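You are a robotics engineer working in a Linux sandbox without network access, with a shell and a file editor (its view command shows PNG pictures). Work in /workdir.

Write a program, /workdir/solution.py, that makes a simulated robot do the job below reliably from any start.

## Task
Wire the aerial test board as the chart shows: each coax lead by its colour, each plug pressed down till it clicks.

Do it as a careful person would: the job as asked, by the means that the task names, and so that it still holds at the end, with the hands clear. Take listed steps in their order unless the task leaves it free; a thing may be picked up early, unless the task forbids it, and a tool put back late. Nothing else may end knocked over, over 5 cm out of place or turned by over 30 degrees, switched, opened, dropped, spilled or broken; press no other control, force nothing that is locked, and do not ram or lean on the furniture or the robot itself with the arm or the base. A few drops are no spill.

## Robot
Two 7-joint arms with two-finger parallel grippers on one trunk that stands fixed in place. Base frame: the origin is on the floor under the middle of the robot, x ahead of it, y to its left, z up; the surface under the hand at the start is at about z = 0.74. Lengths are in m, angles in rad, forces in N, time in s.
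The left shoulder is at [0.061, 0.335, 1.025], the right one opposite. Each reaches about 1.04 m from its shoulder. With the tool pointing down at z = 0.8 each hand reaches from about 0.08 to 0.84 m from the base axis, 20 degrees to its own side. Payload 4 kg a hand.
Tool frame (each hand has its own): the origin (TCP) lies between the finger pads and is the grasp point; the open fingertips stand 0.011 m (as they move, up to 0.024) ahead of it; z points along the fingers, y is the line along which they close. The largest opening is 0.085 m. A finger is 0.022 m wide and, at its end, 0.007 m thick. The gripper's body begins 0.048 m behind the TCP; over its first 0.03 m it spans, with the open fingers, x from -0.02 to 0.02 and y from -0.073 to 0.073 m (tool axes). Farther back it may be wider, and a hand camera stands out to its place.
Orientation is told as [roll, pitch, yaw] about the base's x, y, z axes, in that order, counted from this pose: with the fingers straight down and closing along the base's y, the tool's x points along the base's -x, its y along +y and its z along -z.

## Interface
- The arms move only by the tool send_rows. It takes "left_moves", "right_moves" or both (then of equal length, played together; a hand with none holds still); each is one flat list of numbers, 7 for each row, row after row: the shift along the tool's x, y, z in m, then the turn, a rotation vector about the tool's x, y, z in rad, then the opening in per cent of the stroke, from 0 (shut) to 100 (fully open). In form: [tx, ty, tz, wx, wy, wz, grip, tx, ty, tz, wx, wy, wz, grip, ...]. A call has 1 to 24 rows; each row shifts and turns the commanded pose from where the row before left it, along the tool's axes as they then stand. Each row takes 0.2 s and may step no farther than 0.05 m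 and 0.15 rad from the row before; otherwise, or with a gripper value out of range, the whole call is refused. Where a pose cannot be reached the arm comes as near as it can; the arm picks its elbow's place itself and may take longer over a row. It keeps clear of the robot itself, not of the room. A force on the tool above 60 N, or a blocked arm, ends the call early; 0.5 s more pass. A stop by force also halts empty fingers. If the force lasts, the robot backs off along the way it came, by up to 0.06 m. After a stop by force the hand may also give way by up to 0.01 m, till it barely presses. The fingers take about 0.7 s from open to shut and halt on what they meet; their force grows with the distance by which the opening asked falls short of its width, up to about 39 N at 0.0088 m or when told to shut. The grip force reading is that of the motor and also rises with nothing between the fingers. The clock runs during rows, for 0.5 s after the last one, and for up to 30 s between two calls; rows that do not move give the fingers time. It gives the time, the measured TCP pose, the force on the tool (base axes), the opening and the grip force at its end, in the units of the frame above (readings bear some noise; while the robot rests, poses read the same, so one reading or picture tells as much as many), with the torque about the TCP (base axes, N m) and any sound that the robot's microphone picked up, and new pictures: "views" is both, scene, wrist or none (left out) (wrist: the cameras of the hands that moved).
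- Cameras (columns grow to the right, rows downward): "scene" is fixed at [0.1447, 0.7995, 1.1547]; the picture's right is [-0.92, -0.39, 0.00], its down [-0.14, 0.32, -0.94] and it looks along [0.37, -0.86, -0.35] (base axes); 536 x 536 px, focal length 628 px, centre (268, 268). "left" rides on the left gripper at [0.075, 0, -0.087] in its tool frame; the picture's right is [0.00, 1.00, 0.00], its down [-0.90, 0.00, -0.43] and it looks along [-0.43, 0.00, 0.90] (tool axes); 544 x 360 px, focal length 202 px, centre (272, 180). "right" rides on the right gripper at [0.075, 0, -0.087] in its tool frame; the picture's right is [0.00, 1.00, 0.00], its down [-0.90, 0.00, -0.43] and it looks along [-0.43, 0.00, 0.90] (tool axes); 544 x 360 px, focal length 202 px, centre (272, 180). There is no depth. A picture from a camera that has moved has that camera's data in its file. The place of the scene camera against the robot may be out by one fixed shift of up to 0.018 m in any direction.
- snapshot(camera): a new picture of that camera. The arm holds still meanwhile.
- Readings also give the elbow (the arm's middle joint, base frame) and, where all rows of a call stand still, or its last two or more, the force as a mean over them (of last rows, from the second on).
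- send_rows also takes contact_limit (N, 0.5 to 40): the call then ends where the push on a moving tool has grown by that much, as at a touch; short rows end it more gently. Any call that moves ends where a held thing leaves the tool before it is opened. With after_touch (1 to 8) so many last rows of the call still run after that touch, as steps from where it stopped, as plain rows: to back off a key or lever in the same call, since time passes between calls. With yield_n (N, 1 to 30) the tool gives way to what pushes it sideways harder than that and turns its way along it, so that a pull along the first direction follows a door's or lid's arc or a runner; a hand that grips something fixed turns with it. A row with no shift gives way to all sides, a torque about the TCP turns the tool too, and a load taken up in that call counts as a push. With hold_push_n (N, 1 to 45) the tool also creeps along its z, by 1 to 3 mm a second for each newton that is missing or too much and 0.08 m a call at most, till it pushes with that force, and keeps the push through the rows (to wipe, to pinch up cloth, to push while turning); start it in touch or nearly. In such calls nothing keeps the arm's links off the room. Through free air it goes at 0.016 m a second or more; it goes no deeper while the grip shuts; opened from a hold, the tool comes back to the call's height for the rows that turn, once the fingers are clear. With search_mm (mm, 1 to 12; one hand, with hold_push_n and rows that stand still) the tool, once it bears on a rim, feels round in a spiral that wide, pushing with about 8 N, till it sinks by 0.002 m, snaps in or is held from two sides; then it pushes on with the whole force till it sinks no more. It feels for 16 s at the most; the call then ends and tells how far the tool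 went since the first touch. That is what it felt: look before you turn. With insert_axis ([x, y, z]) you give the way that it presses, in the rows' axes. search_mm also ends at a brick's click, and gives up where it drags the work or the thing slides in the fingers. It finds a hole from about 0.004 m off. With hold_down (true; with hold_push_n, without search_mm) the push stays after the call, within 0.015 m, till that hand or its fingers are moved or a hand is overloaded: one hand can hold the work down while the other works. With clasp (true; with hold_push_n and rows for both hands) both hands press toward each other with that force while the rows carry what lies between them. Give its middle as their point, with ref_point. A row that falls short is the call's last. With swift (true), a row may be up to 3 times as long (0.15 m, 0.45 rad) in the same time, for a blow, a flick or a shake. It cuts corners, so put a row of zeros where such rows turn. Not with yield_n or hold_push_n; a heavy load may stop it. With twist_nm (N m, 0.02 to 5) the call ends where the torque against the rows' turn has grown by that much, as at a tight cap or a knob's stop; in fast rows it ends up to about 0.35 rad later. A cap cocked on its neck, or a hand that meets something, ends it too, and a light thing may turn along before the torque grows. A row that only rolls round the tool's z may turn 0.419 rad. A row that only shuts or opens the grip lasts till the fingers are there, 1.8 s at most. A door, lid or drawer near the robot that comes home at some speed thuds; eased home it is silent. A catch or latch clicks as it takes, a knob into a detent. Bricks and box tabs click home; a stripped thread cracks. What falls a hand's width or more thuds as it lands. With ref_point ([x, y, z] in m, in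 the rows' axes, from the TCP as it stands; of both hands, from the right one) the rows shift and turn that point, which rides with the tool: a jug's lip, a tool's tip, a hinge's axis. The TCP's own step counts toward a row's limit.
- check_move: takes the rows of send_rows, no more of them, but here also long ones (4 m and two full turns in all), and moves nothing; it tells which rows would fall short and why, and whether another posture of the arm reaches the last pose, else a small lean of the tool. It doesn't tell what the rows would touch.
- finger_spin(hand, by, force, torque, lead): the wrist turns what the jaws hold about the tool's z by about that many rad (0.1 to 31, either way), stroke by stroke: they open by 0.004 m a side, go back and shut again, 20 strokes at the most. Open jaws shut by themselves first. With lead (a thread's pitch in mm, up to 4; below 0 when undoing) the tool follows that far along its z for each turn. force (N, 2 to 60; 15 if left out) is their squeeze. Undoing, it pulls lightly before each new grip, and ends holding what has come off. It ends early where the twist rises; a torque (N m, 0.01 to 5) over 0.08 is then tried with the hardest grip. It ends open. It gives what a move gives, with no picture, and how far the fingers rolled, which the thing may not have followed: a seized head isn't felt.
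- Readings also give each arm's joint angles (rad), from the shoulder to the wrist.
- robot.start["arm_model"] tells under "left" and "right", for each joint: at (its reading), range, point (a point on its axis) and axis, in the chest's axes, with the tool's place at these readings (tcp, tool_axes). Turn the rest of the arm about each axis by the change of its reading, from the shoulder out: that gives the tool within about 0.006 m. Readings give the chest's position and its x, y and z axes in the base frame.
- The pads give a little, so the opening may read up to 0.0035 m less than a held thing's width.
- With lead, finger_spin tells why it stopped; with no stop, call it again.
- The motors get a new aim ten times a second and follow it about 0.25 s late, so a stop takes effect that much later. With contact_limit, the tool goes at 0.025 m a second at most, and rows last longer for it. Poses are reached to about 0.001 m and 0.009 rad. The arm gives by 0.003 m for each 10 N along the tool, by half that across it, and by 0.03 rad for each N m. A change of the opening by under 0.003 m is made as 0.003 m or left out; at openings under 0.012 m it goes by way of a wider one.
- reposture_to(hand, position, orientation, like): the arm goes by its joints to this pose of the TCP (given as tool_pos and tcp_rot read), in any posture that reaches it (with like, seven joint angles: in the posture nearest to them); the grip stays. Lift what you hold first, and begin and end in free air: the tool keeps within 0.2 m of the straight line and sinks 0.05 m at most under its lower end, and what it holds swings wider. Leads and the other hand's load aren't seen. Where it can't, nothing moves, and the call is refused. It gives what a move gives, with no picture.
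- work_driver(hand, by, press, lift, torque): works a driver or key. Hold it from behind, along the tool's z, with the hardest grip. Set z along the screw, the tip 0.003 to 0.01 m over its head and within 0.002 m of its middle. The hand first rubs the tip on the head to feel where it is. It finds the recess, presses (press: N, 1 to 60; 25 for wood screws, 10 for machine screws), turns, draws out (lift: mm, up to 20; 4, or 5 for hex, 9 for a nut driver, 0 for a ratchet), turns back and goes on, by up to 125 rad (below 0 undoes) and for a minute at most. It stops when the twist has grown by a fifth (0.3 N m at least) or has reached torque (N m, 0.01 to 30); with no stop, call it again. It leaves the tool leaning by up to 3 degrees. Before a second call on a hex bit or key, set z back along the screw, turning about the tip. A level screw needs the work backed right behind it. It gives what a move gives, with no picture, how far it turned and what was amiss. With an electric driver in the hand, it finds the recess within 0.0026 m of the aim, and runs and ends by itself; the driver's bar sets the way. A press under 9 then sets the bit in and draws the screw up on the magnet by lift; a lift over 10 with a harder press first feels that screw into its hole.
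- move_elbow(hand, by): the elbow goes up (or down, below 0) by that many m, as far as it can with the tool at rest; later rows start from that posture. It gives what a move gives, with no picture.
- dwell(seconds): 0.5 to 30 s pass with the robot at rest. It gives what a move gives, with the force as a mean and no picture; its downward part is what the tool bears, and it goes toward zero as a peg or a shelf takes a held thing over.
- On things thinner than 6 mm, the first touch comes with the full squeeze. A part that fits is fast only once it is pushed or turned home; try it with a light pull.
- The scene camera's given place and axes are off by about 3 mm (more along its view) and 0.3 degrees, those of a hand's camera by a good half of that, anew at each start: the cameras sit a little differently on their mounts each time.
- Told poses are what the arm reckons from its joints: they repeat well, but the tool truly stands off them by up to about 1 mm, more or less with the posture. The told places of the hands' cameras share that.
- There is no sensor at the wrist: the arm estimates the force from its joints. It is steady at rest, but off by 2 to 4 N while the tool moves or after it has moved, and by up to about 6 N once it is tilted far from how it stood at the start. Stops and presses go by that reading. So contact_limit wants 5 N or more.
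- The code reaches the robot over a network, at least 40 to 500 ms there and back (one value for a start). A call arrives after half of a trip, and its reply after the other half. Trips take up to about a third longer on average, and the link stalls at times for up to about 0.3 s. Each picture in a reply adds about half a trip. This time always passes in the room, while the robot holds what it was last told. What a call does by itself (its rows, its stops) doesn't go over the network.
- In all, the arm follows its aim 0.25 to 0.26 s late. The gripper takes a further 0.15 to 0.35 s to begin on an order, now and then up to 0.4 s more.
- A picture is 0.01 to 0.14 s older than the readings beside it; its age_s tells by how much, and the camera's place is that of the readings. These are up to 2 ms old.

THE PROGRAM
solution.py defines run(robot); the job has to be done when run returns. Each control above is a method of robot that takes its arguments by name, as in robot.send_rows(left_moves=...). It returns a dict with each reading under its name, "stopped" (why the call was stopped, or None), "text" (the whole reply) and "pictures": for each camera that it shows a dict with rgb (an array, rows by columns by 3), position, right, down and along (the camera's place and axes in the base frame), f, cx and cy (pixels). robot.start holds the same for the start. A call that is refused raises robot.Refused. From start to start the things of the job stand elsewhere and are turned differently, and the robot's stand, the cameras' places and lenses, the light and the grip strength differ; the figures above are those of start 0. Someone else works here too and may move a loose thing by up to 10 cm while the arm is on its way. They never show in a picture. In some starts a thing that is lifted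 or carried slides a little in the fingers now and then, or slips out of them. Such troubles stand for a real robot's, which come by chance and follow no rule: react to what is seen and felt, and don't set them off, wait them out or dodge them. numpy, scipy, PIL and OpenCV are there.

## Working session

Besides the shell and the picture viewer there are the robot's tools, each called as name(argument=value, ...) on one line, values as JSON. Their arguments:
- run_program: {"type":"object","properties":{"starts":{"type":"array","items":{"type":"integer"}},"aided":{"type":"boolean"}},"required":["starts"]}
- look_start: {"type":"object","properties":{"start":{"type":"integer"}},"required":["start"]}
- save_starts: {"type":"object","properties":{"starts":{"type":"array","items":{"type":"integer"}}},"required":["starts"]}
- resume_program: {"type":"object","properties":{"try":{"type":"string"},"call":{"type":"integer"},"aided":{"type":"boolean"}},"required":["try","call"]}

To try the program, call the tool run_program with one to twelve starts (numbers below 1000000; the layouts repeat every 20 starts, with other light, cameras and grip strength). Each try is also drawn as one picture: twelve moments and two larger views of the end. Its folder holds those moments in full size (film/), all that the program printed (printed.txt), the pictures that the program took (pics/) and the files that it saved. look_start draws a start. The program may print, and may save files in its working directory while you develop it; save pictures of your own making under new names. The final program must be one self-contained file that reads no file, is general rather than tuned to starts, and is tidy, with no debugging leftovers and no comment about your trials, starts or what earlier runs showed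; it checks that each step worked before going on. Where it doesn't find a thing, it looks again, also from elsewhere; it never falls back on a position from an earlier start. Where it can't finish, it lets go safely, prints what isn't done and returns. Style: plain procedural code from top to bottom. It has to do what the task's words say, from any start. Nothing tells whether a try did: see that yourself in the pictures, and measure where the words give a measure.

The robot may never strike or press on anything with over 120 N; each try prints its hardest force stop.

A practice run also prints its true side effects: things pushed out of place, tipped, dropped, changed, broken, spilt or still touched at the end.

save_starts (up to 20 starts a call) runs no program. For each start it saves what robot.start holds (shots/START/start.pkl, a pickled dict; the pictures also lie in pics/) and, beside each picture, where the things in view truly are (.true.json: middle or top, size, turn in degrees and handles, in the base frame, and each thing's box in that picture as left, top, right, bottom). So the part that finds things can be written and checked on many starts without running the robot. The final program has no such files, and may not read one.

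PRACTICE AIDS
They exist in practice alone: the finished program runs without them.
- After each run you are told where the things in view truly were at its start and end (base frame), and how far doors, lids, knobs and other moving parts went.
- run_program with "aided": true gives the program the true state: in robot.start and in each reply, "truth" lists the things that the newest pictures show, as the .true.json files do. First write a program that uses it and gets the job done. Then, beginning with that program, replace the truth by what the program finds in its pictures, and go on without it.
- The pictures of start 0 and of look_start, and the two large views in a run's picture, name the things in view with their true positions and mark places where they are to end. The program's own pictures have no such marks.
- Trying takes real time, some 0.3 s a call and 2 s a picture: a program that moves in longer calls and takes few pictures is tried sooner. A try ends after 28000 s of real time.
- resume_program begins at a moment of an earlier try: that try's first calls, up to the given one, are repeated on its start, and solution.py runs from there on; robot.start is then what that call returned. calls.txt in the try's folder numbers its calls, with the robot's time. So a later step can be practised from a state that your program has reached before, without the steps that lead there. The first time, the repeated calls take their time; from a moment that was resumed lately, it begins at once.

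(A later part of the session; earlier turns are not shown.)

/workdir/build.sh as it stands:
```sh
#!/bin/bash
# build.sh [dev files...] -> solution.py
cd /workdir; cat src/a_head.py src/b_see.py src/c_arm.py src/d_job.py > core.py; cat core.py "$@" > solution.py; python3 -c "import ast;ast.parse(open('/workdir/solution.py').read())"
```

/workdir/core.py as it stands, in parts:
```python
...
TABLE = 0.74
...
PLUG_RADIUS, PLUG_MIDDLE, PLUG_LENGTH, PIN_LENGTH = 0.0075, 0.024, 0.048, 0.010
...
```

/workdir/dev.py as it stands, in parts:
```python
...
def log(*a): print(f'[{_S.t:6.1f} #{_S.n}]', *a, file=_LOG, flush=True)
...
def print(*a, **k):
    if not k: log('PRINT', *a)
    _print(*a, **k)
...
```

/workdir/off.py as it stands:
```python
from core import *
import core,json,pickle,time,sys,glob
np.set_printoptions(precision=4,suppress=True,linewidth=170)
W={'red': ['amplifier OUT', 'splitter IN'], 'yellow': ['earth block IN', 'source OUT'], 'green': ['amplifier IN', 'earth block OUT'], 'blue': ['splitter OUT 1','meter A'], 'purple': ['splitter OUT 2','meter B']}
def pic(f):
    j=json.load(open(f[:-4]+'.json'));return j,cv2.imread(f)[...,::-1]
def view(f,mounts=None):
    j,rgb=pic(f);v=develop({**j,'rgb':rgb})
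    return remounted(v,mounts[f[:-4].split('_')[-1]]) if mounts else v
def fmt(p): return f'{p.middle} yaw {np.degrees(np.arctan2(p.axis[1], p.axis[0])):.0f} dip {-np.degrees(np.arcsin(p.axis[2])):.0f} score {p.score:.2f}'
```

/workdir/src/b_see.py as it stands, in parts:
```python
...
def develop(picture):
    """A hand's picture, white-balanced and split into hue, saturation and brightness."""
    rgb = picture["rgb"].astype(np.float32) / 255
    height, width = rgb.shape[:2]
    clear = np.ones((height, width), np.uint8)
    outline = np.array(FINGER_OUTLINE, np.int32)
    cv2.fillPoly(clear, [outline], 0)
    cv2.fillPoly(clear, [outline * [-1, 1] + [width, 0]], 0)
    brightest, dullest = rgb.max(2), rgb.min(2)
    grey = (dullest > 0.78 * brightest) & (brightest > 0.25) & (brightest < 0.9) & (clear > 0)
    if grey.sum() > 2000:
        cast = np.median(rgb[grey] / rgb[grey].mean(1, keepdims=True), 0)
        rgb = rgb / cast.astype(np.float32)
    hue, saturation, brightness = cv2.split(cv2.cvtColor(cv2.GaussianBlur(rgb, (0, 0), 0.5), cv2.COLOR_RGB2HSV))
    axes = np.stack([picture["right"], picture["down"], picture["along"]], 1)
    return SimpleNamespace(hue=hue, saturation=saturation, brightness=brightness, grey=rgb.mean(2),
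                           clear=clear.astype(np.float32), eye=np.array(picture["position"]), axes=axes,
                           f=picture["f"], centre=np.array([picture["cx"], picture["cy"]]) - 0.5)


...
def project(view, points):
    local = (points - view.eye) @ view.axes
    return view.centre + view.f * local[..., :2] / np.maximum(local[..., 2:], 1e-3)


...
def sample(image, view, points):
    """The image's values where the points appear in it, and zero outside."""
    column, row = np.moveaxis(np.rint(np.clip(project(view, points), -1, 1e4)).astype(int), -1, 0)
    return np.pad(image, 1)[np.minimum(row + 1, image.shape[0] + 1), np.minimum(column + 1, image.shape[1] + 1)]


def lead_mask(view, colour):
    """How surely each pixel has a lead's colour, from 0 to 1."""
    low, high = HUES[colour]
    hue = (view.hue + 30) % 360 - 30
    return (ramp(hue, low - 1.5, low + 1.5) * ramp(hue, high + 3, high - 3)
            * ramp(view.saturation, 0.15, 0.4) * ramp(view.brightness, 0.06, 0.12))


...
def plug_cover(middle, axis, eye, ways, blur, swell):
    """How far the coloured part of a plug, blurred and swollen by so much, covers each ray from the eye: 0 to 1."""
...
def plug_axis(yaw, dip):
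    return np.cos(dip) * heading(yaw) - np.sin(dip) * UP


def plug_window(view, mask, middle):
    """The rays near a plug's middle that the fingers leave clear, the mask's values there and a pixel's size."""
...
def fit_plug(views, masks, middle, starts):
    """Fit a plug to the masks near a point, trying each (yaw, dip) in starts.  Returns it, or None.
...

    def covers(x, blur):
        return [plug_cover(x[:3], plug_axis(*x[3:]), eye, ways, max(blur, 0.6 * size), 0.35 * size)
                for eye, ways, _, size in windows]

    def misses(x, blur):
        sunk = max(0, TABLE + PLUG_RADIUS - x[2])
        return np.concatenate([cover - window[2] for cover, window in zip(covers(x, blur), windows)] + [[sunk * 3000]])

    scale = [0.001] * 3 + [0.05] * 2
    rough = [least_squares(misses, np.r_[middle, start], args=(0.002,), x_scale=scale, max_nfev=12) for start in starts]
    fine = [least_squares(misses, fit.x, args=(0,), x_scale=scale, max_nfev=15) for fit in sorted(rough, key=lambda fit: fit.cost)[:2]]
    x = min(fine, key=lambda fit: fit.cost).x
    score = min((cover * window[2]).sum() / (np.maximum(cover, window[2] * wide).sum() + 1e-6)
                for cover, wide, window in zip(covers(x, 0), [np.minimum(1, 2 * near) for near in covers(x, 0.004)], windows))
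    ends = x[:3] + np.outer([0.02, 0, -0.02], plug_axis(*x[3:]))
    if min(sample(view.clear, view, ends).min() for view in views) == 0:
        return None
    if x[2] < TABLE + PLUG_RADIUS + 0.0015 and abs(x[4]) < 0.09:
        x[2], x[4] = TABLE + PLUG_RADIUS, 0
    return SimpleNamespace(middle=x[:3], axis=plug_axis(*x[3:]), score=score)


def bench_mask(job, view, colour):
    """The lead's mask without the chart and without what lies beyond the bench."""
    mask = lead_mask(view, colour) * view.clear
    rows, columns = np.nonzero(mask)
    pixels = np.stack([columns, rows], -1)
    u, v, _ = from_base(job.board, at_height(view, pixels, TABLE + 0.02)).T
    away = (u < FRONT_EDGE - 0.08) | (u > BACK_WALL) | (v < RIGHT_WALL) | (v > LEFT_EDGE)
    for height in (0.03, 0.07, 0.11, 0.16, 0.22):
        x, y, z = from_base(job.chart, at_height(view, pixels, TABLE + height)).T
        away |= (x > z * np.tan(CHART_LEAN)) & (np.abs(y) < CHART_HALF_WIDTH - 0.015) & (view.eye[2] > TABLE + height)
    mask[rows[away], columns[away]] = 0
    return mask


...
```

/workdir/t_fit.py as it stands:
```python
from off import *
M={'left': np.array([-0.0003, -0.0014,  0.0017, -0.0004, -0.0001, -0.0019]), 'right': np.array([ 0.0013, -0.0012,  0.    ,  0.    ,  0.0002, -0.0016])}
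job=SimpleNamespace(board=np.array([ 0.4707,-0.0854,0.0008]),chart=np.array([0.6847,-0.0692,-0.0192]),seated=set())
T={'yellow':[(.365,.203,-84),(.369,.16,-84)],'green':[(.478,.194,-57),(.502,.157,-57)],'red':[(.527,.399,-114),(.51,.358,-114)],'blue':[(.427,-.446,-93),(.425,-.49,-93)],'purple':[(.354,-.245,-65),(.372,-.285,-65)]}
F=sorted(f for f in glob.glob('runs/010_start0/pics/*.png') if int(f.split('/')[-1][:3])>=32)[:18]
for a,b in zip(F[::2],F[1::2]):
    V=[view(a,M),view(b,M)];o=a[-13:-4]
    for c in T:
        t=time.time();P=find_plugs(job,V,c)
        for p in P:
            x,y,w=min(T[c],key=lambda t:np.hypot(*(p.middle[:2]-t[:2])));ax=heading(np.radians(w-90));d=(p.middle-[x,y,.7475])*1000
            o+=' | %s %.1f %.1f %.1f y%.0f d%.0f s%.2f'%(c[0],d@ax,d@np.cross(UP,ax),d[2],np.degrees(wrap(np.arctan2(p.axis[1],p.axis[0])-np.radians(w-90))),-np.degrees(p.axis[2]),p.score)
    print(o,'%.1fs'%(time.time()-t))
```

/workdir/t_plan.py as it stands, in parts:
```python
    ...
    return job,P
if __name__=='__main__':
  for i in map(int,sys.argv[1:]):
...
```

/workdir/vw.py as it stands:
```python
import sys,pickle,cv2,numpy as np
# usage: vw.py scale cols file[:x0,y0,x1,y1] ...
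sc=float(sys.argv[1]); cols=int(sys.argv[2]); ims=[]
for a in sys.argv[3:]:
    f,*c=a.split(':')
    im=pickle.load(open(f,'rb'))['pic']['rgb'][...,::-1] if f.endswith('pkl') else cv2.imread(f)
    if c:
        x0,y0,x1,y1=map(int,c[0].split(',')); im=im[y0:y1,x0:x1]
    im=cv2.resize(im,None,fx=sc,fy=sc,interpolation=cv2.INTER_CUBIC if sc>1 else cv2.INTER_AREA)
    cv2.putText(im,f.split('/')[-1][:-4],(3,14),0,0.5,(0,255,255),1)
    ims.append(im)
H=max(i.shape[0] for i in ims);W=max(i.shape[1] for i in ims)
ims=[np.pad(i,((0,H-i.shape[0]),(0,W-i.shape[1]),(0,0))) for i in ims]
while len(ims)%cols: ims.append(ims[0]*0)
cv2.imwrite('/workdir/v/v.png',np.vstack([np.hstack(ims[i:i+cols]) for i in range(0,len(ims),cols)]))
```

```bash
cd /workdir; sed -n '25,400p' runs/011_start0/log.txt | grep -v "snap [lrs].* pic" | cut -c1-250 | head -150
```

```text
[  47.6 #22] match_chart (array([ 0.6846, -0.0733,  0.0007]), np.float64(0.9690877756650598)) [{'name': 'wiring chart', 'centre': [0.78, -0.071, 0.873], 'size': [0.42, 0.193, 0.265], 'yaw': -91.0, 'tilt': 0, 'foot_top_z': [0.74, 1.005]}]
[  47.6 #22] === SEAT purple real 26
[  51.4 #23]    repo r [0.4189, -0.2032, 0.9232] [ 0. -0. -0.] F [1.0, -0.1, 0.7] gap 0.0852  
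[  54.4 #25]    repo r [0.4185, -0.313, 0.9233] [0. 0. 0.] F [1.1, 1.3, -0.1] gap 0.0852  
[  54.4 #26] FOUND purple [ 0.3733 -0.2846  0.7475] yaw -157 dip -0 score 0.87 ERR [1.3 0.4 0.5] dyaw -2 truedip 0
[  54.4 #26] FOUND purple [ 0.3546 -0.2451  0.7475] yaw -156 dip -0 score 0.87 ERR [ 0.6 -0.1  0.5] dyaw -1 truedip 0
[  54.4 #26] PLAN right splitter OUT 2 cost 1.6 lean 38 gyaw 24 yaw -45 gap 0.032 land [ 0.5957 -0.4514  0.74  ] plug [ 0.3546 -0.2451  0.7475]
[  59.6 #27]    repo r [0.3648, -0.2405, 0.8366] [-0. 38. 24.] F [0.1, 1.9, 1.2] gap 0.0852  
[  62.4 #29]    send r [0.3652, -0.2401, 0.7856] [ 0. 44. 25.] F [-0.5, 2.9, 0.9] gap 0.0321  right joints allow a turn about the tool's z of: [6.283, -0.873]
[  64.0 #30]    send r [0.3651, -0.2401, 0.7651] [ 0. 44. 25.] F [-0.4, 3.1, 0.9] gap 0.0321  right joints allow a turn about the tool's z of: [6.283, -0.873]
[  66.6 #31]    send r [0.3649, -0.2401, 0.7651] [ 0. 44. 25.] F [-0.2, 3.1, 0.9] gap 0.0147  right joints allow a turn about the tool's z of: [6.283, -0.873]
[  68.2 #32]    send r [0.3652, -0.2397, 0.8056] [ 0. 44. 25.] F [-1.3, 3.8, -1.3] gap 0.0147  right joints allow a turn about the tool's z of: [6.283, -0.873]
[  68.2 #32] PICKED [ 0.3535 -0.2453  0.7473] yaw -155 dip -6 score 0.86 ERR [-0.5 -0.3  0.3] dyaw -0 truedip 0
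[  68.2 #33] INHAND off [-0.1 -0.2 -0.6] dip 0 want -6
[  68.2 #33] OTHER [ 0.371 -0.285  0.748] rel [-0.0137 -0.0436 -0.0576] yaw -155.0 dip 0
[  70.9 #34]    repo r [0.3591, -0.2431, 0.9719] [ 0. 20. 25.] F [-0.3, 1.2, -2.2] gap 0.0147  
[  70.9 #35] INHAND off [-0.  -0.1  0.2] dip 24 want 18
[  70.9 #35] OTHER [ 0.421 -0.312  0.752] rel [ 0.0275 -0.0885 -0.2199] yaw -138.0 dip 18
[  73.6 #36]    repo r [0.3534, -0.2453, 1.1101] [ 0.  0. 25.] F [0.2, 0.8, -2.2] gap 0.0147  
[  73.6 #37] INHAND off [ 0.2  0.1 -0.8] dip 44 want 38
[  73.6 #37] OTHER [ 0.415 -0.255  0.857] rel [ 0.052  -0.0344 -0.2531] yaw -119.0 dip 72
[  76.4 #38]    repo r [0.482, -0.3502, 1.1101] [  0.  -0. -22.] F [0.2, 0.7, -0.4] gap 0.0147  
[  76.4 #39] INHAND off [ 0.2  0.3 -0.8] dip 44 want 38
[  76.4 #39] OTHER [ 0.522 -0.412  0.857] rel [ 0.0601 -0.0426 -0.2531] yaw -166.0 dip 69
[  78.5 #40]    repo r [0.5461, -0.4021, 1.0828] [ -0.   0. -45.] F [-0.7, 0.7, 0.3] gap 0.0147  
[  78.5 #41] INHAND off [ 0.5  0.  -1.1] dip 44 want 38
[  78.5 #41] OTHER [ 0.542 -0.45   0.829] rel [ 0.0308 -0.0369 -0.2538] yaw -189.0 dip 74
[  81.1 #42]    repo r [0.5211, -0.3586, 1.0016] [  0. -10. -45.] F [0.9, 0.5, 0.9] gap 0.0147  
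[  81.1 #43] INHAND off [ 0.2  0.3 -1.4] dip 54 want 48
[  81.1 #43] OTHER [ 0.538 -0.445  0.763] rel [ 0.0732 -0.0489 -0.2386] yaw -194.0 dip 65
[  85.4 #44]    repo r [0.4593, -0.2512, 0.932] [ -0. -36. -45.] F [1.4, 1.1, -0.1] gap 0.0147  
[  85.4 #45] INHAND off [-0.1  0.  -0.8] dip 80 want 74
[  85.4 #45] OTHER [ 0.529 -0.431  0.759] rel [ 0.1763 -0.0781 -0.173 ] yaw -220.0 dip 33
[  88.4 #46]    repo r [0.4219, -0.1858, 0.8699] [ -0. -52. -45.] F [1.1, 0.6, -0.4] gap 0.0147  
[  88.4 #47] INHAND off [-0.4 -0.1 -1.2] dip 85 want 90
[  88.4 #47] OTHER [ 0.512 -0.398  0.753] rel [ 0.2135 -0.0871 -0.1169] yaw -233.0 dip 14
[  90.0 #48]    repo r [0.4215, -0.186, 0.8502] [ -0. -52. -45.] F [1.2, 1.7, -0.2] gap 0.0147  
[  90.0 #49] INHAND off [-0.3  0.3 -0.9] dip 85 want 90
[  90.0 #49] OTHER [ 0.512 -0.398  0.753] rel [ 0.2136 -0.0866 -0.0972] yaw -233.0 dip 14
[  90.0 #50] INHAND off [-1.1  0.3 -1.5] dip 85 want 90
[  90.0 #50] OTHER [ 0.512 -0.398  0.753] rel [ 0.2136 -0.0866 -0.0972] yaw -233.0 dip 14
[  92.5 #51]    send r [0.4576, -0.2214, 0.8344] [ -0. -52. -45.] F [-0.5, 2.3, 0.9] gap 0.0147  right joints allow a turn about the tool's z of: [3.142, -2.793]
[  94.1 #52]    send r [0.4574, -0.2217, 0.8191] [ -0. -52. -45.] F [1.1, 2.0, 0.0] gap 0.0147  right joints allow a turn about the tool's z of: [3.142, -2.793]
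[ 102.9 #53]    send r [0.4557, -0.2194, 0.8034] [  0. -60. -48.] F [1.6, 1.0, -1.5] gap 0.0147  right joints allow a turn about the tool's z of: [3.142, -2.967] | the right tool went since the first touch: [-0.0015, 0.0016, -0.01] | stopped in row 1
[ 104.3 #54]    send r [0.4554, -0.2191, 0.8229] [  0. -60. -48.] F [1.5, 2.9, -0.9] gap 0.0147  right joints allow a turn about the tool's z of: [3.142, -2.967]
[ 105.6 #55]    send r [0.4572, -0.2213, 0.8355] [  0. -52. -45.] F [1.3, 1.5, -1.2] gap 0.0147  right joints allow a turn about the tool's z of: [3.142, -2.793]
[ 107.0 #56]    send r [0.4569, -0.2211, 0.8186] [  0. -52. -45.] F [1.6, 1.8, 1.4] gap 0.0147  right joints allow a turn about the tool's z of: [3.142, -2.793]
[ 112.2 #57]    send r [0.4565, -0.221, 0.7972] [  0. -61. -46.] F [1.0, 2.3, 1.6] gap 0.0147  right joints allow a turn about the tool's z of: [2.967, -2.967] | the right tool went since the first touch: [-0.0011, 0.0015, -0.0122] | heard: snap | st
[ 112.2 #57] PRESSED True off [-0.6  0.3 -7.8]
[ 114.4 #58]    send r [0.4565, -0.221, 0.7972] [  0. -61. -47.] F [1.2, 2.5, 1.2] gap 0.0297  right joints allow a turn about the tool's z of: [2.967, -2.967]
[ 116.0 #59]    send r [0.4295, -0.1924, 0.8182] [  0. -61. -47.] F [2.1, 0.9, -1.3] gap 0.0297  right joints allow a turn about the tool's z of: [3.142, -2.967]
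[ 117.6 #60]    send r [0.4055, -0.1673, 0.8983] [  0. -61. -46.] F [1.2, 1.2, -1.7] gap 0.0297  right joints allow a turn about the tool's z of: [3.316, -2.967]
[ 119.8 #61]    send r [0.4055, -0.167, 0.8973] [  0. -61. -46.] F [1.9, 2.0, -0.7] gap 0.0852  right joints allow a turn about the tool's z of: [3.316, -2.967]
[ 119.8 #62] AFTER [(array([ 0.47 , -0.235,  0.794]), -220.0, 89), (array([ 0.508, -0.404,  0.757]), -243.0, 26)]
[ 119.8 #62] === SEAT purple real 90
[ 123.9 #63]    repo r [0.4656, -0.1921, 0.8621] [-31. -31. -23.] F [0.4, 2.7, -0.2] gap 0.0852  
[ 127.4 #64]    repo r [0.5567, -0.2549, 0.872] [-22.  -3. -16.] F [-0.8, 2.7, 0.7] gap 0.0852  
[ 130.9 #65]    repo r [0.6508, -0.3961, 0.9229] [ 0. -0.  0.] F [0.2, 1.1, 0.3] gap 0.0852  
[ 133.0 #67]    repo r [0.6507, -0.5068, 0.9228] [ 0. -0.  0.] F [0.4, 1.4, 0.6] gap 0.0852  
[ 133.0 #68] FOUND none purple [(array([ 0.47 , -0.235,  0.794]), -220.0, 89), (array([ 0.508, -0.404,  0.757]), -243.0, 26)]
[ 137.2 #69]    repo r [0.5598, -0.344, 0.9233] [-0. -0. -0.] F [1.4, 0.5, 0.4] gap 0.0852  
[ 139.4 #71]    repo r [0.5599, -0.4545, 0.9232] [ 0.  0. -0.] F [0.5, 1.4, 0.5] gap 0.0852  
[ 139.4 #72] FOUND purple [ 0.5083 -0.4046  0.7539] yaw -68 dip 25 score 0.88 ERR [ 0.3 -0.6 -3.1] dyaw 175 truedip 26
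[ 139.4 #72] FOUND purple [ 0.4685 -0.2185  0.7733] yaw 97 dip 29 score 0.68 ERR [ -1.5  16.5 -20.7] dyaw -43 truedip 89
[ 139.4 #72] PLAN right meter B cost 1.6 lean 45 gyaw 112 yaw 120 gap 0.032 land None plug [ 0.5083 -0.4046  0.7539]
[ 145.1 #73]    repo r [0.7432, -0.4401, 0.8569] [-44.  -2.  59.] F [0.9, 1.1, -0.6] gap 0.0852  
[ 148.8 #74]    repo r [0.5062, -0.3994, 0.8465] [  0.  19. 113.] F [1.7, 1.6, -0.6] gap 0.0852  
[ 151.5 #76]    send r [0.5067, -0.4011, 0.7954] [  0.  17. 112.] F [-0.6, 0.5, -0.1] gap 0.0315  right joints allow a turn about the tool's z of: [6.109, -0.873]
[ 153.1 #77]    send r [0.506, -0.4012, 0.7749] [  0.  17. 112.] F [0.7, 1.2, 1.7] gap 0.0315  right joints allow a turn about the tool's z of: [6.109, -1.047]
[ 155.8 #78]    send r [0.5067, -0.4007, 0.7752] [  0.  17. 112.] F [0.6, 0.5, 1.2] gap 0.0147  right joints allow a turn about the tool's z of: [6.109, -1.047]
[ 157.4 #79]    send r [0.5063, -0.4006, 0.8162] [  0.  17. 112.] F [1.7, 1.9, -1.5] gap 0.0147  right joints allow a turn about the tool's z of: [6.109, -0.873]
[ 157.4 #79] PICKED [ 0.5082 -0.4047  0.7526] yaw -68 dip 28 score 0.88 ERR [ 0.2 -0.7 -4.4] dyaw 175 truedip 26
[ 157.4 #80] OTHER [ 0.47  -0.235  0.794] rel [ 0.1671 -0.0286 -0.0222] yaw -220.0 dip 89
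[ 157.4 #80] INHAND off [ 0.6  0.6 -3.5] dip 26 want 28
[ 160.8 #81]    repo r [0.5889, -0.2887, 0.8785] [ -0.  -7. 117.] F [-1.0, -0.7, -1.1] gap 0.0147  
[ 160.8 #82] OTHER [ 0.47  -0.235  0.794] rel [ 0.1014  0.0821 -0.0845] yaw -220.0 dip 89
[ 160.8 #82] INHAND off [ 0.4 -0.4 -3.9] dip 50 want 52
[ 164.2 #83]    repo r [0.6345, -0.2024, 0.8706] [  0. -45. 120.] F [-0.3, 1.5, -1.6] gap 0.0147  
[ 164.2 #84] OTHER [ 0.47  -0.235  0.794] rel [ 0.0541  0.1587 -0.0766] yaw -220.0 dip 89
[ 164.2 #84] INHAND off [ 0.3 -0.3 -3.8] dip 88 want 90
[ 164.2 #85] OTHER [ 0.47  -0.235  0.794] rel [ 0.0541  0.1587 -0.0766] yaw -220.0 dip 89
[ 164.2 #85] INHAND off [ 0.3 -0.3 -3.8] dip 88 want 90
[ 166.7 #86]    send r [0.6099, -0.159, 0.8562] [  0. -45. 120.] F [-0.7, 0.5, -0.1] gap 0.0147  right joints allow a turn about the tool's z of: [5.585, -1.047]
[ 168.2 #87]    send r [0.6099, -0.1587, 0.839] [  0. -45. 120.] F [0.2, 0.2, 1.0] gap 0.0147  right joints allow a turn about the tool's z of: [5.585, -1.047]
[ 177.1 #88]    send r [0.6082, -0.1568, 0.8234] [  0. -48. 121.] F [-1.2, -0.3, 1.6] gap 0.0147  right joints allow a turn about the tool's z of: [5.585, -0.698] | the right tool went since the first touch: [-0.0019, 0.0023, -0.0108] | heard: snap |
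[ 177.1 #88] PRESSED True off [-1.6  1.9 -2.7]
[ 179.3 #89]    send r [0.6082, -0.1567, 0.8234] [  0. -48. 121.] F [-1.1, 0.2, 1.1] gap 0.0303  right joints allow a turn about the tool's z of: [5.585, -0.698]
[ 180.7 #90]    send r [0.6254, -0.1855, 0.8528] [  0. -48. 121.] F [-0.9, 1.4, 0.6] gap 0.0303  right joints allow a turn about the tool's z of: [5.411, -0.873]
[ 182.3 #91]    send r [0.6406, -0.211, 0.9408] [  0. -48. 121.] F [0.0, 1.9, -0.3] gap 0.0303  right joints allow a turn about the tool's z of: [5.236, -0.873]
[ 184.5 #92]    send r [0.6405, -0.2106, 0.9405] [  0. -48. 121.] F [-0.3, 0.9, -0.6] gap 0.0852  right joints allow a turn about the tool's z of: [5.236, -0.873]
[ 184.5 #93] AFTER [(array([ 0.47 , -0.235,  0.794]), -220.0, 89), (array([ 0.6  , -0.143,  0.812]), -227.0, 90)]
[ 184.5 #93] === SEAT blue real 143
[ 188.1 #94]    repo r [0.5353, -0.4116, 1.0283] [11.  7. 56.] F [0.6, 0.9, -0.1] gap 0.0852  
[ 190.8 #95]    repo r [0.4755, -0.4251, 0.9231] [-0.  0. -0.] F [1.7, 0.7, 0.8] gap 0.0852  
[ 193.1 #97]    repo r [0.4754, -0.5358, 0.9227] [-0.  0.  0.] F [0.2, 2.1, -0.3] gap 0.0852  
[ 193.1 #98] FOUND blue [ 0.4253 -0.4904  0.7475] yaw -169 dip -0 score 0.89 ERR [ 0.3 -0.4 -0.5] dyaw -0 truedip 0
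[ 193.1 #98] FOUND blue [ 0.418  -0.4431  0.7475] yaw -165 dip -0 score 0.88 ERR [-0.  -0.1 -0.5] dyaw -0 truedip 0
[ 193.1 #98] PLAN right splitter OUT 1 cost 2.5 lean 45 gyaw 11 yaw -45 gap 0.032 land [ 0.3934 -0.4267  0.74  ] plug [ 0.4253 -0.4904  0.7475]
[ 199.8 #99]    repo r [0.5761, -0.1397, 1.4437] [  5. -71.  47.] F [-0.4, 0.9, -0.3] gap 0.0852  
[ 203.4 #100]    repo r [0.0969, -0.2344, 1.7899] [-120.  -47. -129.] F [-0.7, 5.0, -0.3] gap 0.0852  
[ 206.9 #101]    repo r [0.1615, -0.4471, 1.9348] [-154.  -23.  -16.] F [-1.2, 8.6, -1.5] gap 0.0852  
[ 210.0 #102]    repo r [0.4548, -0.2487, 1.9107] [-143.  -16.   92.] F [0.2, 3.9, 0.3] gap 0.0852  
[ 213.3 #103]    repo r [0.7825, -0.4844, 1.28] [-59. -21.  37.] F [1.0, 1.9, 0.8] gap 0.0852  
[ 216.8 #104]    repo r [0.4394, -0.4881, 0.8357] [-0. 45. 10.] F [-0.8, 2.5, 0.9] gap 0.0852  
[ 219.6 #106]    send r [0.4383, -0.4883, 0.7863] [-0. 45. 10.] F [-0.3, 1.7, 1.0] gap 0.0321  right joints allow a turn about the tool's z of: [3.316, -3.316]
[ 221.2 #107]    send r [0.4379, -0.4888, 0.7661] [-0. 45. 10.] F [-0.7, 2.6, 0.6] gap 0.0321  right joints allow a turn about the tool's z of: [3.316, -3.316]
[ 223.8 #108]    send r [0.4382, -0.4885, 0.7661] [-0. 45. 10.] F [-0.7, 2.5, 0.4] gap 0.0147  right joints allow a turn about the tool's z of: [3.316, -3.316]
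[ 225.5 #109]    send r [0.4382, -0.4888, 0.8061] [ 0. 45. 10.] F [-0.8, 2.2, -1.2] gap 0.0147  right joints allow a turn about the tool's z of: [3.316, -3.316]
[ 225.5 #109] PICKED [ 0.4244 -0.4909  0.7475] yaw -170 dip -0 score 0.88 ERR [-0.6 -0.9 -0.5] dyaw -1 truedip 0
[ 225.5 #110] OTHER [ 0.417 -0.441  0.748] rel [-0.0122  0.0508 -0.0581] yaw -169.0 dip 0
[ 225.5 #110] INHAND off [-1.2  1.1 -0.1] dip -1 want -0
[ 227.4 #111]    repo r [0.4372, -0.489, 0.8342] [ 0. 41. 11.] F [-1.3, 1.9, -1.8] gap 0.0147  
[ 227.4 #112] OTHER [ 0.415 -0.439  0.748] rel [-0.0125  0.0533 -0.0862] yaw -174.0 dip 0
[ 227.4 #112] INHAND off [-1.   1.3  0.4] dip 4 want 4
[ 229.1 #113]    repo r [0.4357, -0.4888, 0.8606] [ 0. 37. 11.] F [-0.4, 3.9, -0.3] gap 0.0147  
[ 229.1 #114] OTHER [ 0.415 -0.438  0.748] rel [-0.011   0.0537 -0.1126] yaw -177.0 dip 0
[ 229.1 #114] INHAND off [-0.3  0.8 -0.8] dip 7 want 8
[ 230.9 #115]    repo r [0.4343, -0.4889, 0.8887] [ 0. 33. 11.] F [0.8, 1.8, 0.1] gap 0.0147  
[ 230.9 #116] OTHER [ 0.412 -0.437  0.751] rel [-0.0124  0.0551 -0.1377] yaw -196.0 dip 18
[ 230.9 #116] INHAND off [-1.   0.6  0.4] dip 12 want 12
[ 232.6 #117]    repo r [0.4328, -0.4891, 0.9172] [ 0. 29. 11.] F [0.1, 1.6, 0.2] gap 0.0147  
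[ 232.6 #118] OTHER [ 0.453 -0.434  0.756] rel [ 0.03    0.0504 -0.1612] yaw -220.0 dip 30
[ 232.6 #118] INHAND off [-0.8  0.6  0.3] dip 16 want 16
[ 234.2 #119]    repo r [0.4315, -0.4896, 0.9438] [ 0. 24. 11.] F [-0.3, 0.7, -2.1] gap 0.0147  
[ 234.2 #120] OTHER [ 0.45  -0.433  0.758] rel [ 0.0285  0.0523 -0.1858] yaw -228.0 dip 40
[ 234.2 #120] INHAND off [-1.   0.6 -0.8] dip 20 want 21
[ 235.9 #121]    repo r [0.4302, -0.4899, 0.9717] [-0. 20. 10.] F [0.8, 0.9, -1.5] gap 0.0147  
[ 235.9 #122] OTHER [ 0.448 -0.432  0.76 ] rel [ 0.028   0.0537 -0.2117] yaw -236.0 dip 48
[ 235.9 #122] INHAND off [-1.   0.7 -0.2] dip 24 want 25
[ 237.6 #123]    repo r [0.4296, -0.4901, 0.9991] [-0. 16. 10.] F [0.4, 1.4, -1.0] gap 0.0147  
[ 237.6 #124] OTHER [ 0.466 -0.433  0.763] rel [ 0.0462  0.0495 -0.2361] yaw -267.0 dip 59
[ 237.6 #124] INHAND off [-1.1  0.7 -0. ] dip 28 want 29
[ 239.3 #125]    repo r [0.4283, -0.4901, 1.0269] [ 0. 12. 11.] F [-0.3, 0.1, -1.7] gap 0.0147  
[ 239.3 #126] OTHER [ 0.498 -0.439  0.764] rel [ 0.078   0.0373 -0.2629] yaw 68.0 dip 76
[ 239.3 #126] INHAND off [-0.9  1.3 -0.3] dip 32 want 33
[ 241.2 #127]    repo r [0.4265, -0.4902, 1.0549] [-0.  8. 11.] F [0.8, 0.4, -1.6] gap 0.0147  
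[ 241.2 #128] OTHER [ 0.508 -0.456  0.771] rel [ 0.0864  0.0186 -0.2839] yaw 44.0 dip 84
[ 241.2 #128] INHAND off [-1.   0.2  0.7] dip 36 want 37
[ 243.5 #129]    repo r [0.4124, -0.4746, 1.1101] [-0.  0.  3.] F [1.6, -0.2, -1.0] gap 0.0147  
[ 243.5 #130] OTHER [ 0.492 -0.448  0.83 ] rel [ 0.0807  0.0231 -0.2801] yaw 39.0 dip 84
[ 243.5 #130] INHAND off [-0.7  0.5  0.2] dip 44 want 45
[ 248.1 #131]    repo r [0.3434, -0.3775, 1.0837] [  0.  -0. -45.] F [1.0, 0.0, 0.1] gap 0.0147  
[ 248.1 #132] OTHER [ 0.412 -0.421  0.8  ] rel [ 0.0793  0.0175 -0.2837] yaw -13.0 dip 85
[ 248.1 #132] INHAND off [ 0.2  0.7 -0.2] dip 44 want 45
[ 250.6 #133]    repo r [0.3595, -0.3299, 1.0029] [  0.  -9. -45.] F [0.4, 0.1, 0.4] gap 0.0147  
[ 250.6 #134] OTHER [ 0.431 -0.372  0.764] rel [ 0.0803  0.0211 -0.2389] yaw 13.0 dip 76
[ 250.6 #134] INHAND off [ 0.4  0.3 -0.3] dip 53 want 54
[ 253.6 #135]    repo r [0.3908, -0.2354, 0.9478] [ -0. -27. -45.] F [0.7, 2.3, 0.2] gap 0.0147  
[ 253.6 #136] OTHER [ 0.478 -0.287  0.764] rel [ 0.0982  0.025  -0.1838] yaw 47.0 dip 78
[ 253.6 #136] INHAND off [-0.4 -0.3 -0.1] dip 71 want 72
```

View /workdir/runs/011_start0/film.png

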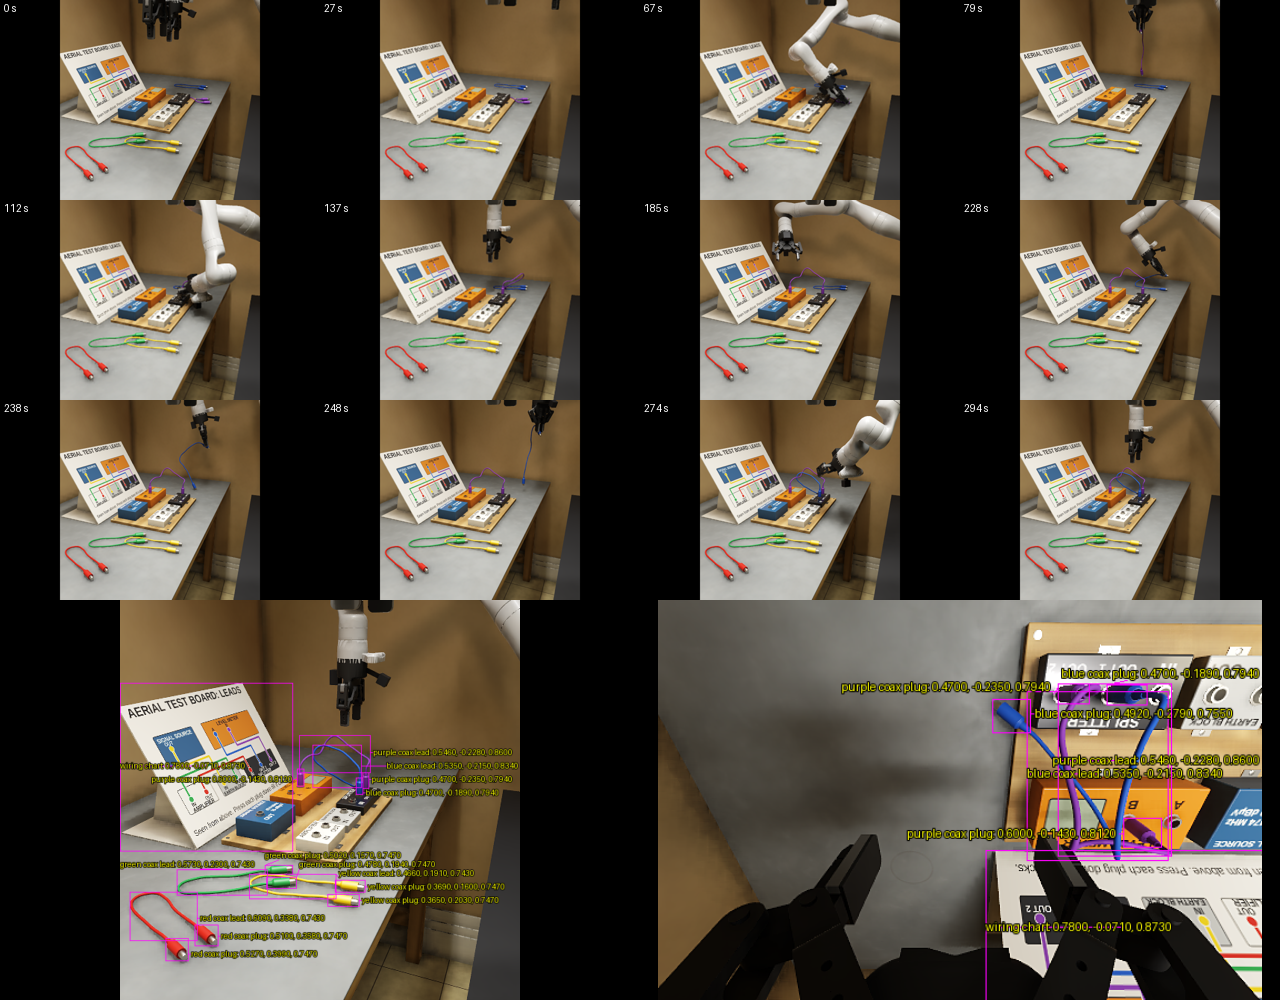

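```bash
cd /workdir; sed -n '25,400p' runs/011_start0/log.txt | grep -v "snap [lrs].* pic" | cut -c1-200 | sed -n '151,185p'; grep "#53\]" runs/011_start0/log.txt | cut -c150-; ls runs/011_start0/pics/*.png | tail -14 | xargs -n1 basename | tr '\n' ' '; sed -n 52,58p runs/011_start0/calls.txt | cut -c1-400
```

```text
[ 257.2 #137]    repo r [0.4227, -0.1405, 0.8531] [ -0. -45. -45.] F [1.6, 1.0, 2.1] gap 0.0147  
[ 257.2 #138] OTHER [ 0.489 -0.273  0.762] rel [ 0.1403 -0.0476 -0.0911] yaw 71.0 dip 55
[ 257.2 #138] INHAND off [ 0.5 -0.1 -0.5] dip 89 want 90
[ 257.2 #139] OTHER [ 0.489 -0.273  0.762] rel [ 0.1403 -0.0476 -0.0911] yaw 71.0 dip 55
[ 257.2 #139] INHAND off [ 0.5 -0.1 -0.5] dip 89 want 90
[ 259.8 #140]    send r [0.4575, -0.1768, 0.8376] [ -0. -45. -45.] F [0.3, 2.5, 0.1] gap 0.0147  right joints allow a turn about the tool's z of: [1.396, -5.76]
[ 261.2 #141]    send r [0.4579, -0.1763, 0.8221] [ -0. -45. -45.] F [2.2, 2.2, 1.5] gap 0.0147  right joints allow a turn about the tool's z of: [1.222, -5.934]
[ 266.6 #142]    send r [0.4569, -0.1751, 0.8019] [ -0. -54. -46.] F [2.0, 1.6, 1.5] gap 0.0147  right joints allow a turn about the tool's z of: [1.222, -5.934] | the right tool went since the first 
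[ 266.6 #142] PRESSED True off [-0.8  0.9 -6.2]
[ 268.7 #143]    send r [0.4569, -0.1751, 0.8019] [ -0. -54. -46.] F [1.8, 2.0, 1.1] gap 0.0303  right joints allow a turn about the tool's z of: [1.222, -5.934]
[ 270.1 #144]    send r [0.4318, -0.1488, 0.8281] [  0. -54. -46.] F [1.8, 0.9, -1.2] gap 0.0303  right joints allow a turn about the tool's z of: [1.047, -5.934]
[ 271.8 #145]    send r [0.4089, -0.1261, 0.9113] [  0. -54. -46.] F [0.9, 2.8, -1.2] gap 0.0303  right joints allow a turn about the tool's z of: [0.698, -5.934]
[ 274.1 #146]    send r [0.4092, -0.1263, 0.9109] [ -0. -54. -46.] F [1.3, 3.1, -1.1] gap 0.0852  right joints allow a turn about the tool's z of: [0.698, -5.934]
[ 274.1 #147] AFTER [(array([ 0.492, -0.279,  0.755]), -223.0, 29), (array([ 0.47 , -0.189,  0.794]), -223.0, 90)]
[ 274.1 #147] === SEAT blue real 217
[ 278.4 #148]    repo r [0.4545, -0.2442, 1.0958] [ -3. -39. -29.] F [0.8, 2.1, -0.8] gap 0.0852  
[ 282.3 #149]    repo r [0.4485, -0.3715, 0.9227] [0. 0. 0.] F [1.6, 0.7, -0.2] gap 0.0852  
[ 285.0 #151]    repo r [0.4486, -0.4817, 0.923] [0. 0. 0.] F [0.0, 3.2, -0.5] gap 0.0852  
[ 285.0 #152] FOUND blue [ 0.4905 -0.2805  0.7547] yaw -127 dip 19 score 0.82 ERR [-1.5 -1.5 -0.3] dyaw 96 truedip 29
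[ 285.0 #152] FOUND blue [ 0.4704 -0.1865  0.7933] yaw -117 dip 57 score 0.75 ERR [ 0.4  2.5 -0.7] dyaw 106 truedip 90
[ 290.2 #153]    repo r [0.5458, -0.2251, 1.0229] [0. 0. 0.] F [0.3, -0.5, 0.5] gap 0.0852  
[ 292.4 #155]    repo r [0.5686, -0.3129, 1.0274] [  7.  -4. -10.] F [0.0, 1.5, 1.4] gap 0.0852  
[ 293.9 #156]    repo r [0.5457, -0.3356, 0.9225] [0. 0. 0.] F [0.7, 0.0, 0.8] gap 0.0852  
[ 293.9 #157] FOUND blue [ 0.4705 -0.1882  0.7915] yaw 79 dip 80 score 0.73 ERR [ 0.5  0.8 -2.5] dyaw -58 truedip 90
[ 293.9 #157] FOUND blue [ 0.4914 -0.2797  0.7539] yaw -127 dip 32 score 0.66 ERR [-0.6 -0.7 -1.1] dyaw 96 truedip 29
[ 293.9 #157] Traceback (most recent call last):
  File "solution.py", line 1158, in run
    try: _run(_Proxy(robot))
         ~~~~^^^^^^^^^^^^^^^
  File "solution.py", line 1076, in run
    wire_lead(job, colour)
    ~~~~~~~~~^^^^^^^^^^^^^
  File "solution.py", line 1165, in wire_lead
    for k in range(2): seat_one_plug(job, colour, lambda: 0)
                       ~~~~~~~~~~~~~^^^^^^^^^^^^^^^^^^^^^^^^
142, -2.967] | the right tool went since the first touch: [-0.0015, 0.0016, -0.01] | stopped in row 10 (right hand): it sank and bears again, or is held from two sides; the comma
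145_scene.png 147_scene.png 149_scene.png 151_scene.png 153_scene.png 155_scene.png 157_scene.png 159_scene.png 160_right.png 169_scene.png 172_right.png 174_right.png 177_right.png 180_right.png 52 94.1 s send_rows
53 102.9 s send_rows
54 104.3 s send_rows
55 105.6 s send_rows
56 107.0 s send_rows
57 112.2 s send_rows
58 114.4 s send_rows
```

```bash
cd /workdir/runs/011_start0/pics; C=200,60,536,330; python3 /workdir/vw.py 1.2 3 151_scene.png:$C 153_scene.png:$C 155_scene.png:$C 157_scene.png:$C 159_scene.png:$C 169_scene.png:$C 177_right.png:100,0,436,270 180_right.png:180,0,516,270 172_right.png:208,0,544,270
```

```text
(no output)
```

View /workdir/v/v.png

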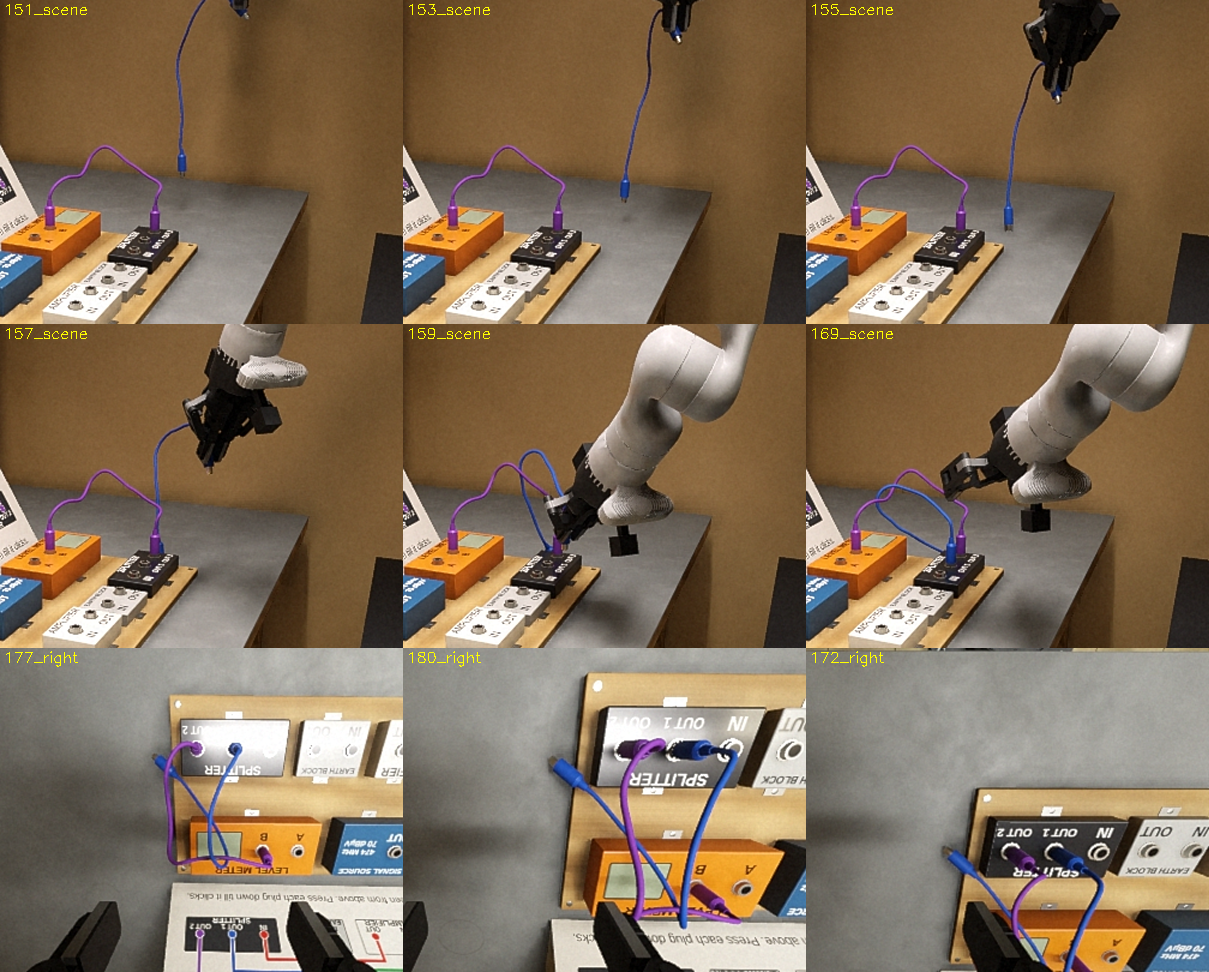

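```bash
cd /workdir; grep BOARD runs/011_start0/log.txt; ls runs/011_start0/pics/*right.png | xargs -n1 basename | tr '\n' ' '; cat > t_f3.py <<'EOF'
from off import *
import re
def mounts(run):
    l=[x for x in open(run+'/log.txt') if 'BOARD' in x][0]
    return np.array(l.split('BOARD [')[1].split(']')[0].split(),float),eval(l[l.index('{'):].replace('array','np.array'))
def overlay(V,F,c,p,half=30):
    ims=[]
    for v,fn in zip(V,F):
        m=lead_mask(v,c);e=v.eye;w,val,size=plug_window(v,m,p.middle)
        cov=plug_cover(p.middle,p.axis,e,w,0.6*size,0.35*size);px=np.rint(project(v,e+w)).astype(int)
        im=np.zeros((360,544,3));im[...,2]=m;im[px[:,1],px[:,0],1]=cov
        k=np.rint(project(v,p.middle)).astype(int);sl=np.s_[k[1]:k[1]+2*half,k[0]:k[0]+2*half];P=((half,half),(half,half),(0,0))
        ims.append(np.vstack([np.pad(pic(fn)[1],P)[sl][...,::-1],np.pad(np.uint8(im*255),P)[sl]]))
    cv2.imwrite('v/v.png',cv2.resize(np.hstack(ims),None,fx=5,fy=5,interpolation=0))
if __name__=='__main__':
    b,M=mounts('runs/011_start0');F=[f'runs/011_start0/pics/{k}_right.png' for k in sys.argv[1:]];V=[view(f,M) for f in F]
    T=np.array([.508,-.404,.757])
    for sub in ([0,1],[0,2],[1,2],[0,1,2]):
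        p=fit_plug([V[i] for i in sub],[lead_mask(V[i],'purple') for i in sub],T,[(np.radians(-68),.45)]);print(sub,fmt(p))
    for v in V: print(v.eye,project(v,T),project(v,p.middle))
    overlay(V,F,'purple',p)
EOF
```

```text
[  43.1 #20] BOARD [ 0.4706 -0.0854  0.0007] {'left': array([-0.0001, -0.0016,  0.0016, -0.0009, -0.0003, -0.0017]), 'right': array([ 0.0013, -0.0015, -0.0001, -0.0004,  0.0002, -0.0012])}
000_right.png 018_right.png 023_right.png 027_right.png 029_right.png 032_right.png 034_right.png 037_right.png 043_right.png 060_right.png 080_right.png 082_right.png 085_right.png 087_right.png 091_right.png 097_right.png 102_right.png 114_right.png 116_right.png 125_right.png 131_right.png 160_right.png 172_right.png 174_right.png 177_right.png 180_right.png 
```

```bash
cd /workdir; python3 t_f3.py 085 087 091
```

```text
[0, 1] [ 0.5083 -0.4046  0.7539] yaw -68 dip 25 score 0.88
[0, 2] [ 0.5083 -0.4049  0.7515] yaw -67 dip 22 score 0.88
[1, 2] [ 0.5082 -0.4044  0.7517] yaw -67 dip 35 score 0.89
[0, 1, 2] [ 0.5083 -0.4047  0.7529] yaw -68 dip 26 score 0.88
[ 0.483  -0.3423  1.0105] [219.8165 105.7043] [220.0296 105.5705]
[ 0.4829 -0.4521  1.0103] [312.5023 105.9936] [311.2621 105.8569]
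[ 0.5212 -0.4406  0.9542] [269.9096 197.5285] [269.9951 195.9938]
```

View /workdir/v/v.png

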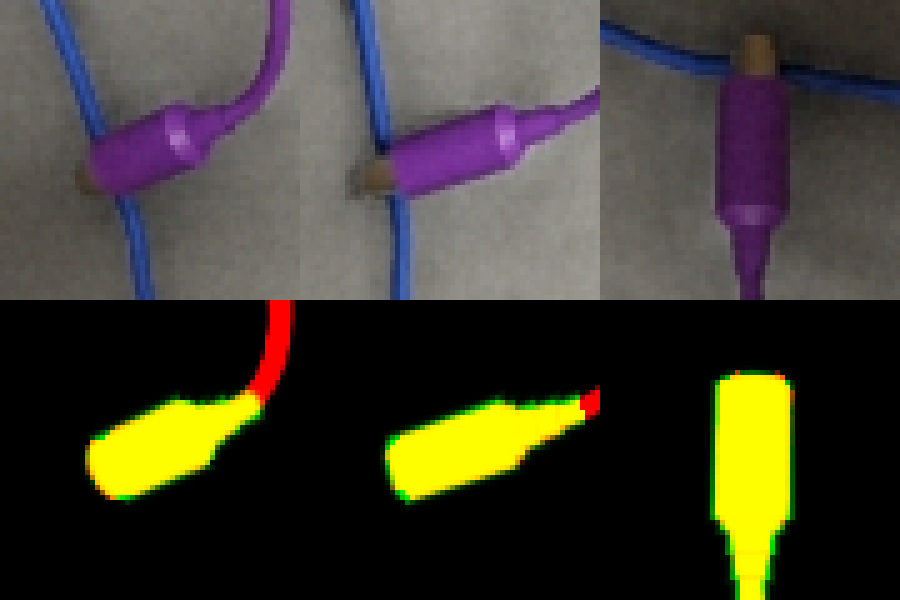

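```bash
cd /workdir; python3 - <<'EOF'
s=open('src/b_see.py').read()
a=s.index('    def covers(x, blur):');b=s.index('def bench_mask')
s=s[:a]+'''    def covers(x, blur):
        return [plug_cover(x[:3], plug_axis(*x[3:5]), eye, ways, max(blur, 0.55 * size), swell * size)
                for (eye, ways, _, size), swell in zip(windows, x[5:])]

    def misses(x, blur):
        sunk = max(0, TABLE + PLUG_RADIUS - x[2])
        return np.concatenate([cover - window[2] for cover, window in zip(covers(x, blur), windows)]
                              + [[sunk * 3000], (x[5:] - 0.2) * (30 if blur else 3)])

    scale = [0.001] * 3 + [0.05] * 2 + [0.5] * len(views)
    rough = [least_squares(misses, np.r_[middle, start, [0.2] * len(views)], args=(0.002,), x_scale=scale, max_nfev=12)
             for start in starts]
    fine = [least_squares(misses, fit.x, args=(0,), x_scale=scale, max_nfev=15)
            for fit in sorted(rough, key=lambda fit: fit.cost)[:2]]
    x = min(fine, key=lambda fit: fit.cost).x
    score = min((cover * window[2]).sum() / (np.maximum(cover, window[2] * np.minimum(1, 2 * near)).sum() + 1e-6)
                for cover, near, window in zip(covers(x, 0), covers(x, 0.004), windows))
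    ends = x[:3] + np.outer([0.02, 0, -0.02], plug_axis(*x[3:5]))
    if min(sample(view.clear, view, ends).min() for view in views) == 0 or np.abs(x[5:]).max() > 1.5:
        return None
    if x[2] < TABLE + PLUG_RADIUS + 0.0015 and abs(x[4]) < 0.12:
        x[2], x[4] = TABLE + PLUG_RADIUS, 0
    return SimpleNamespace(middle=x[:3], axis=plug_axis(*x[3:5]), score=score)


'''+s[b:]
open('src/b_see.py','w').write(s)
EOF
./build.sh; python3 t_f3.py 085 087 091;  sed -i 's/and abs(x\[4\]) < 0.12/and abs(x[4]) < 0.0/' core.py; python3 t_fit.py | cut -c1-220; ./build.sh
```

```text
[0, 1] [ 0.5081 -0.4045  0.7551] yaw -68 dip 24 score 0.90
[0, 2] [ 0.5083 -0.405   0.7526] yaw -68 dip 22 score 0.90
[1, 2] [ 0.5083 -0.4049  0.7542] yaw -68 dip 29 score 0.90
[0, 1, 2] [ 0.5083 -0.4049  0.7542] yaw -68 dip 25 score 0.90
[ 0.483  -0.3423  1.0105] [219.8165 105.7043] [219.6625 105.6992]
[ 0.4829 -0.4521  1.0103] [312.5023 105.9936] [311.3468 105.9867]
[ 0.5212 -0.4406  0.9542] [269.9096 197.5285] [270.0195 196.1166]
032_right | b -1.8 -0.5 -0.2 y3 d3 s0.86 | b -1.3 -0.7 -0.2 y2 d2 s0.86 | p -0.7 0.4 -0.3 y-0 d-1 s0.89 | p -1.5 0.3 -0.2 y-1 d-1 s0.88 0.6s
/041_left | g -0.4 0.3 -0.2 y0 d-1 s0.87 | g -0.5 -0.0 -0.1 y-0 d-2 s0.85 | r -0.4 0.0 -0.2 y1 d-2 s0.88 | r -1.1 0.6 -0.2 y1 d-2 s0.87 0.0s
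051_right | b -0.4 0.4 -0.3 y-1 d-4 s0.90 | b -0.6 0.1 -0.3 y-1 d-3 s0.90 1.2s
056_right | y -2.7 0.3 -0.2 y-10 d9 s0.72 | g -1.3 0.4 -0.1 y-3 d5 s0.79 | g -1.8 0.3 -0.2 y-3 d5 s0.78 | p -0.8 -0.1 -0.3 y-1 d-2 s0.89 | p -1.5 -0.3 -0.3 y-2 d-2 s0.88 1.0s
061_right 0.0s
/070_left 0.0s
079_right 0.0s
/087_left | y -0.9 -0.5 1.1 y-1 d-1 s0.88 | y -1.5 0.5 0.1 y-1 d-2 s0.86 | g -0.7 0.1 -0.1 y2 d3 s0.86 | r -0.6 0.6 -0.1 y-3 d4 s0.87 0.0s
096_right | b -1.7 0.0 -0.2 y1 d4 s0.87 | b -1.1 -0.3 -0.2 y1 d3 s0.87 | p -1.2 0.4 -0.1 y-2 d2 s0.87 | p -0.2 0.5 -0.2 y-1 d2 s0.86 1.0s
```

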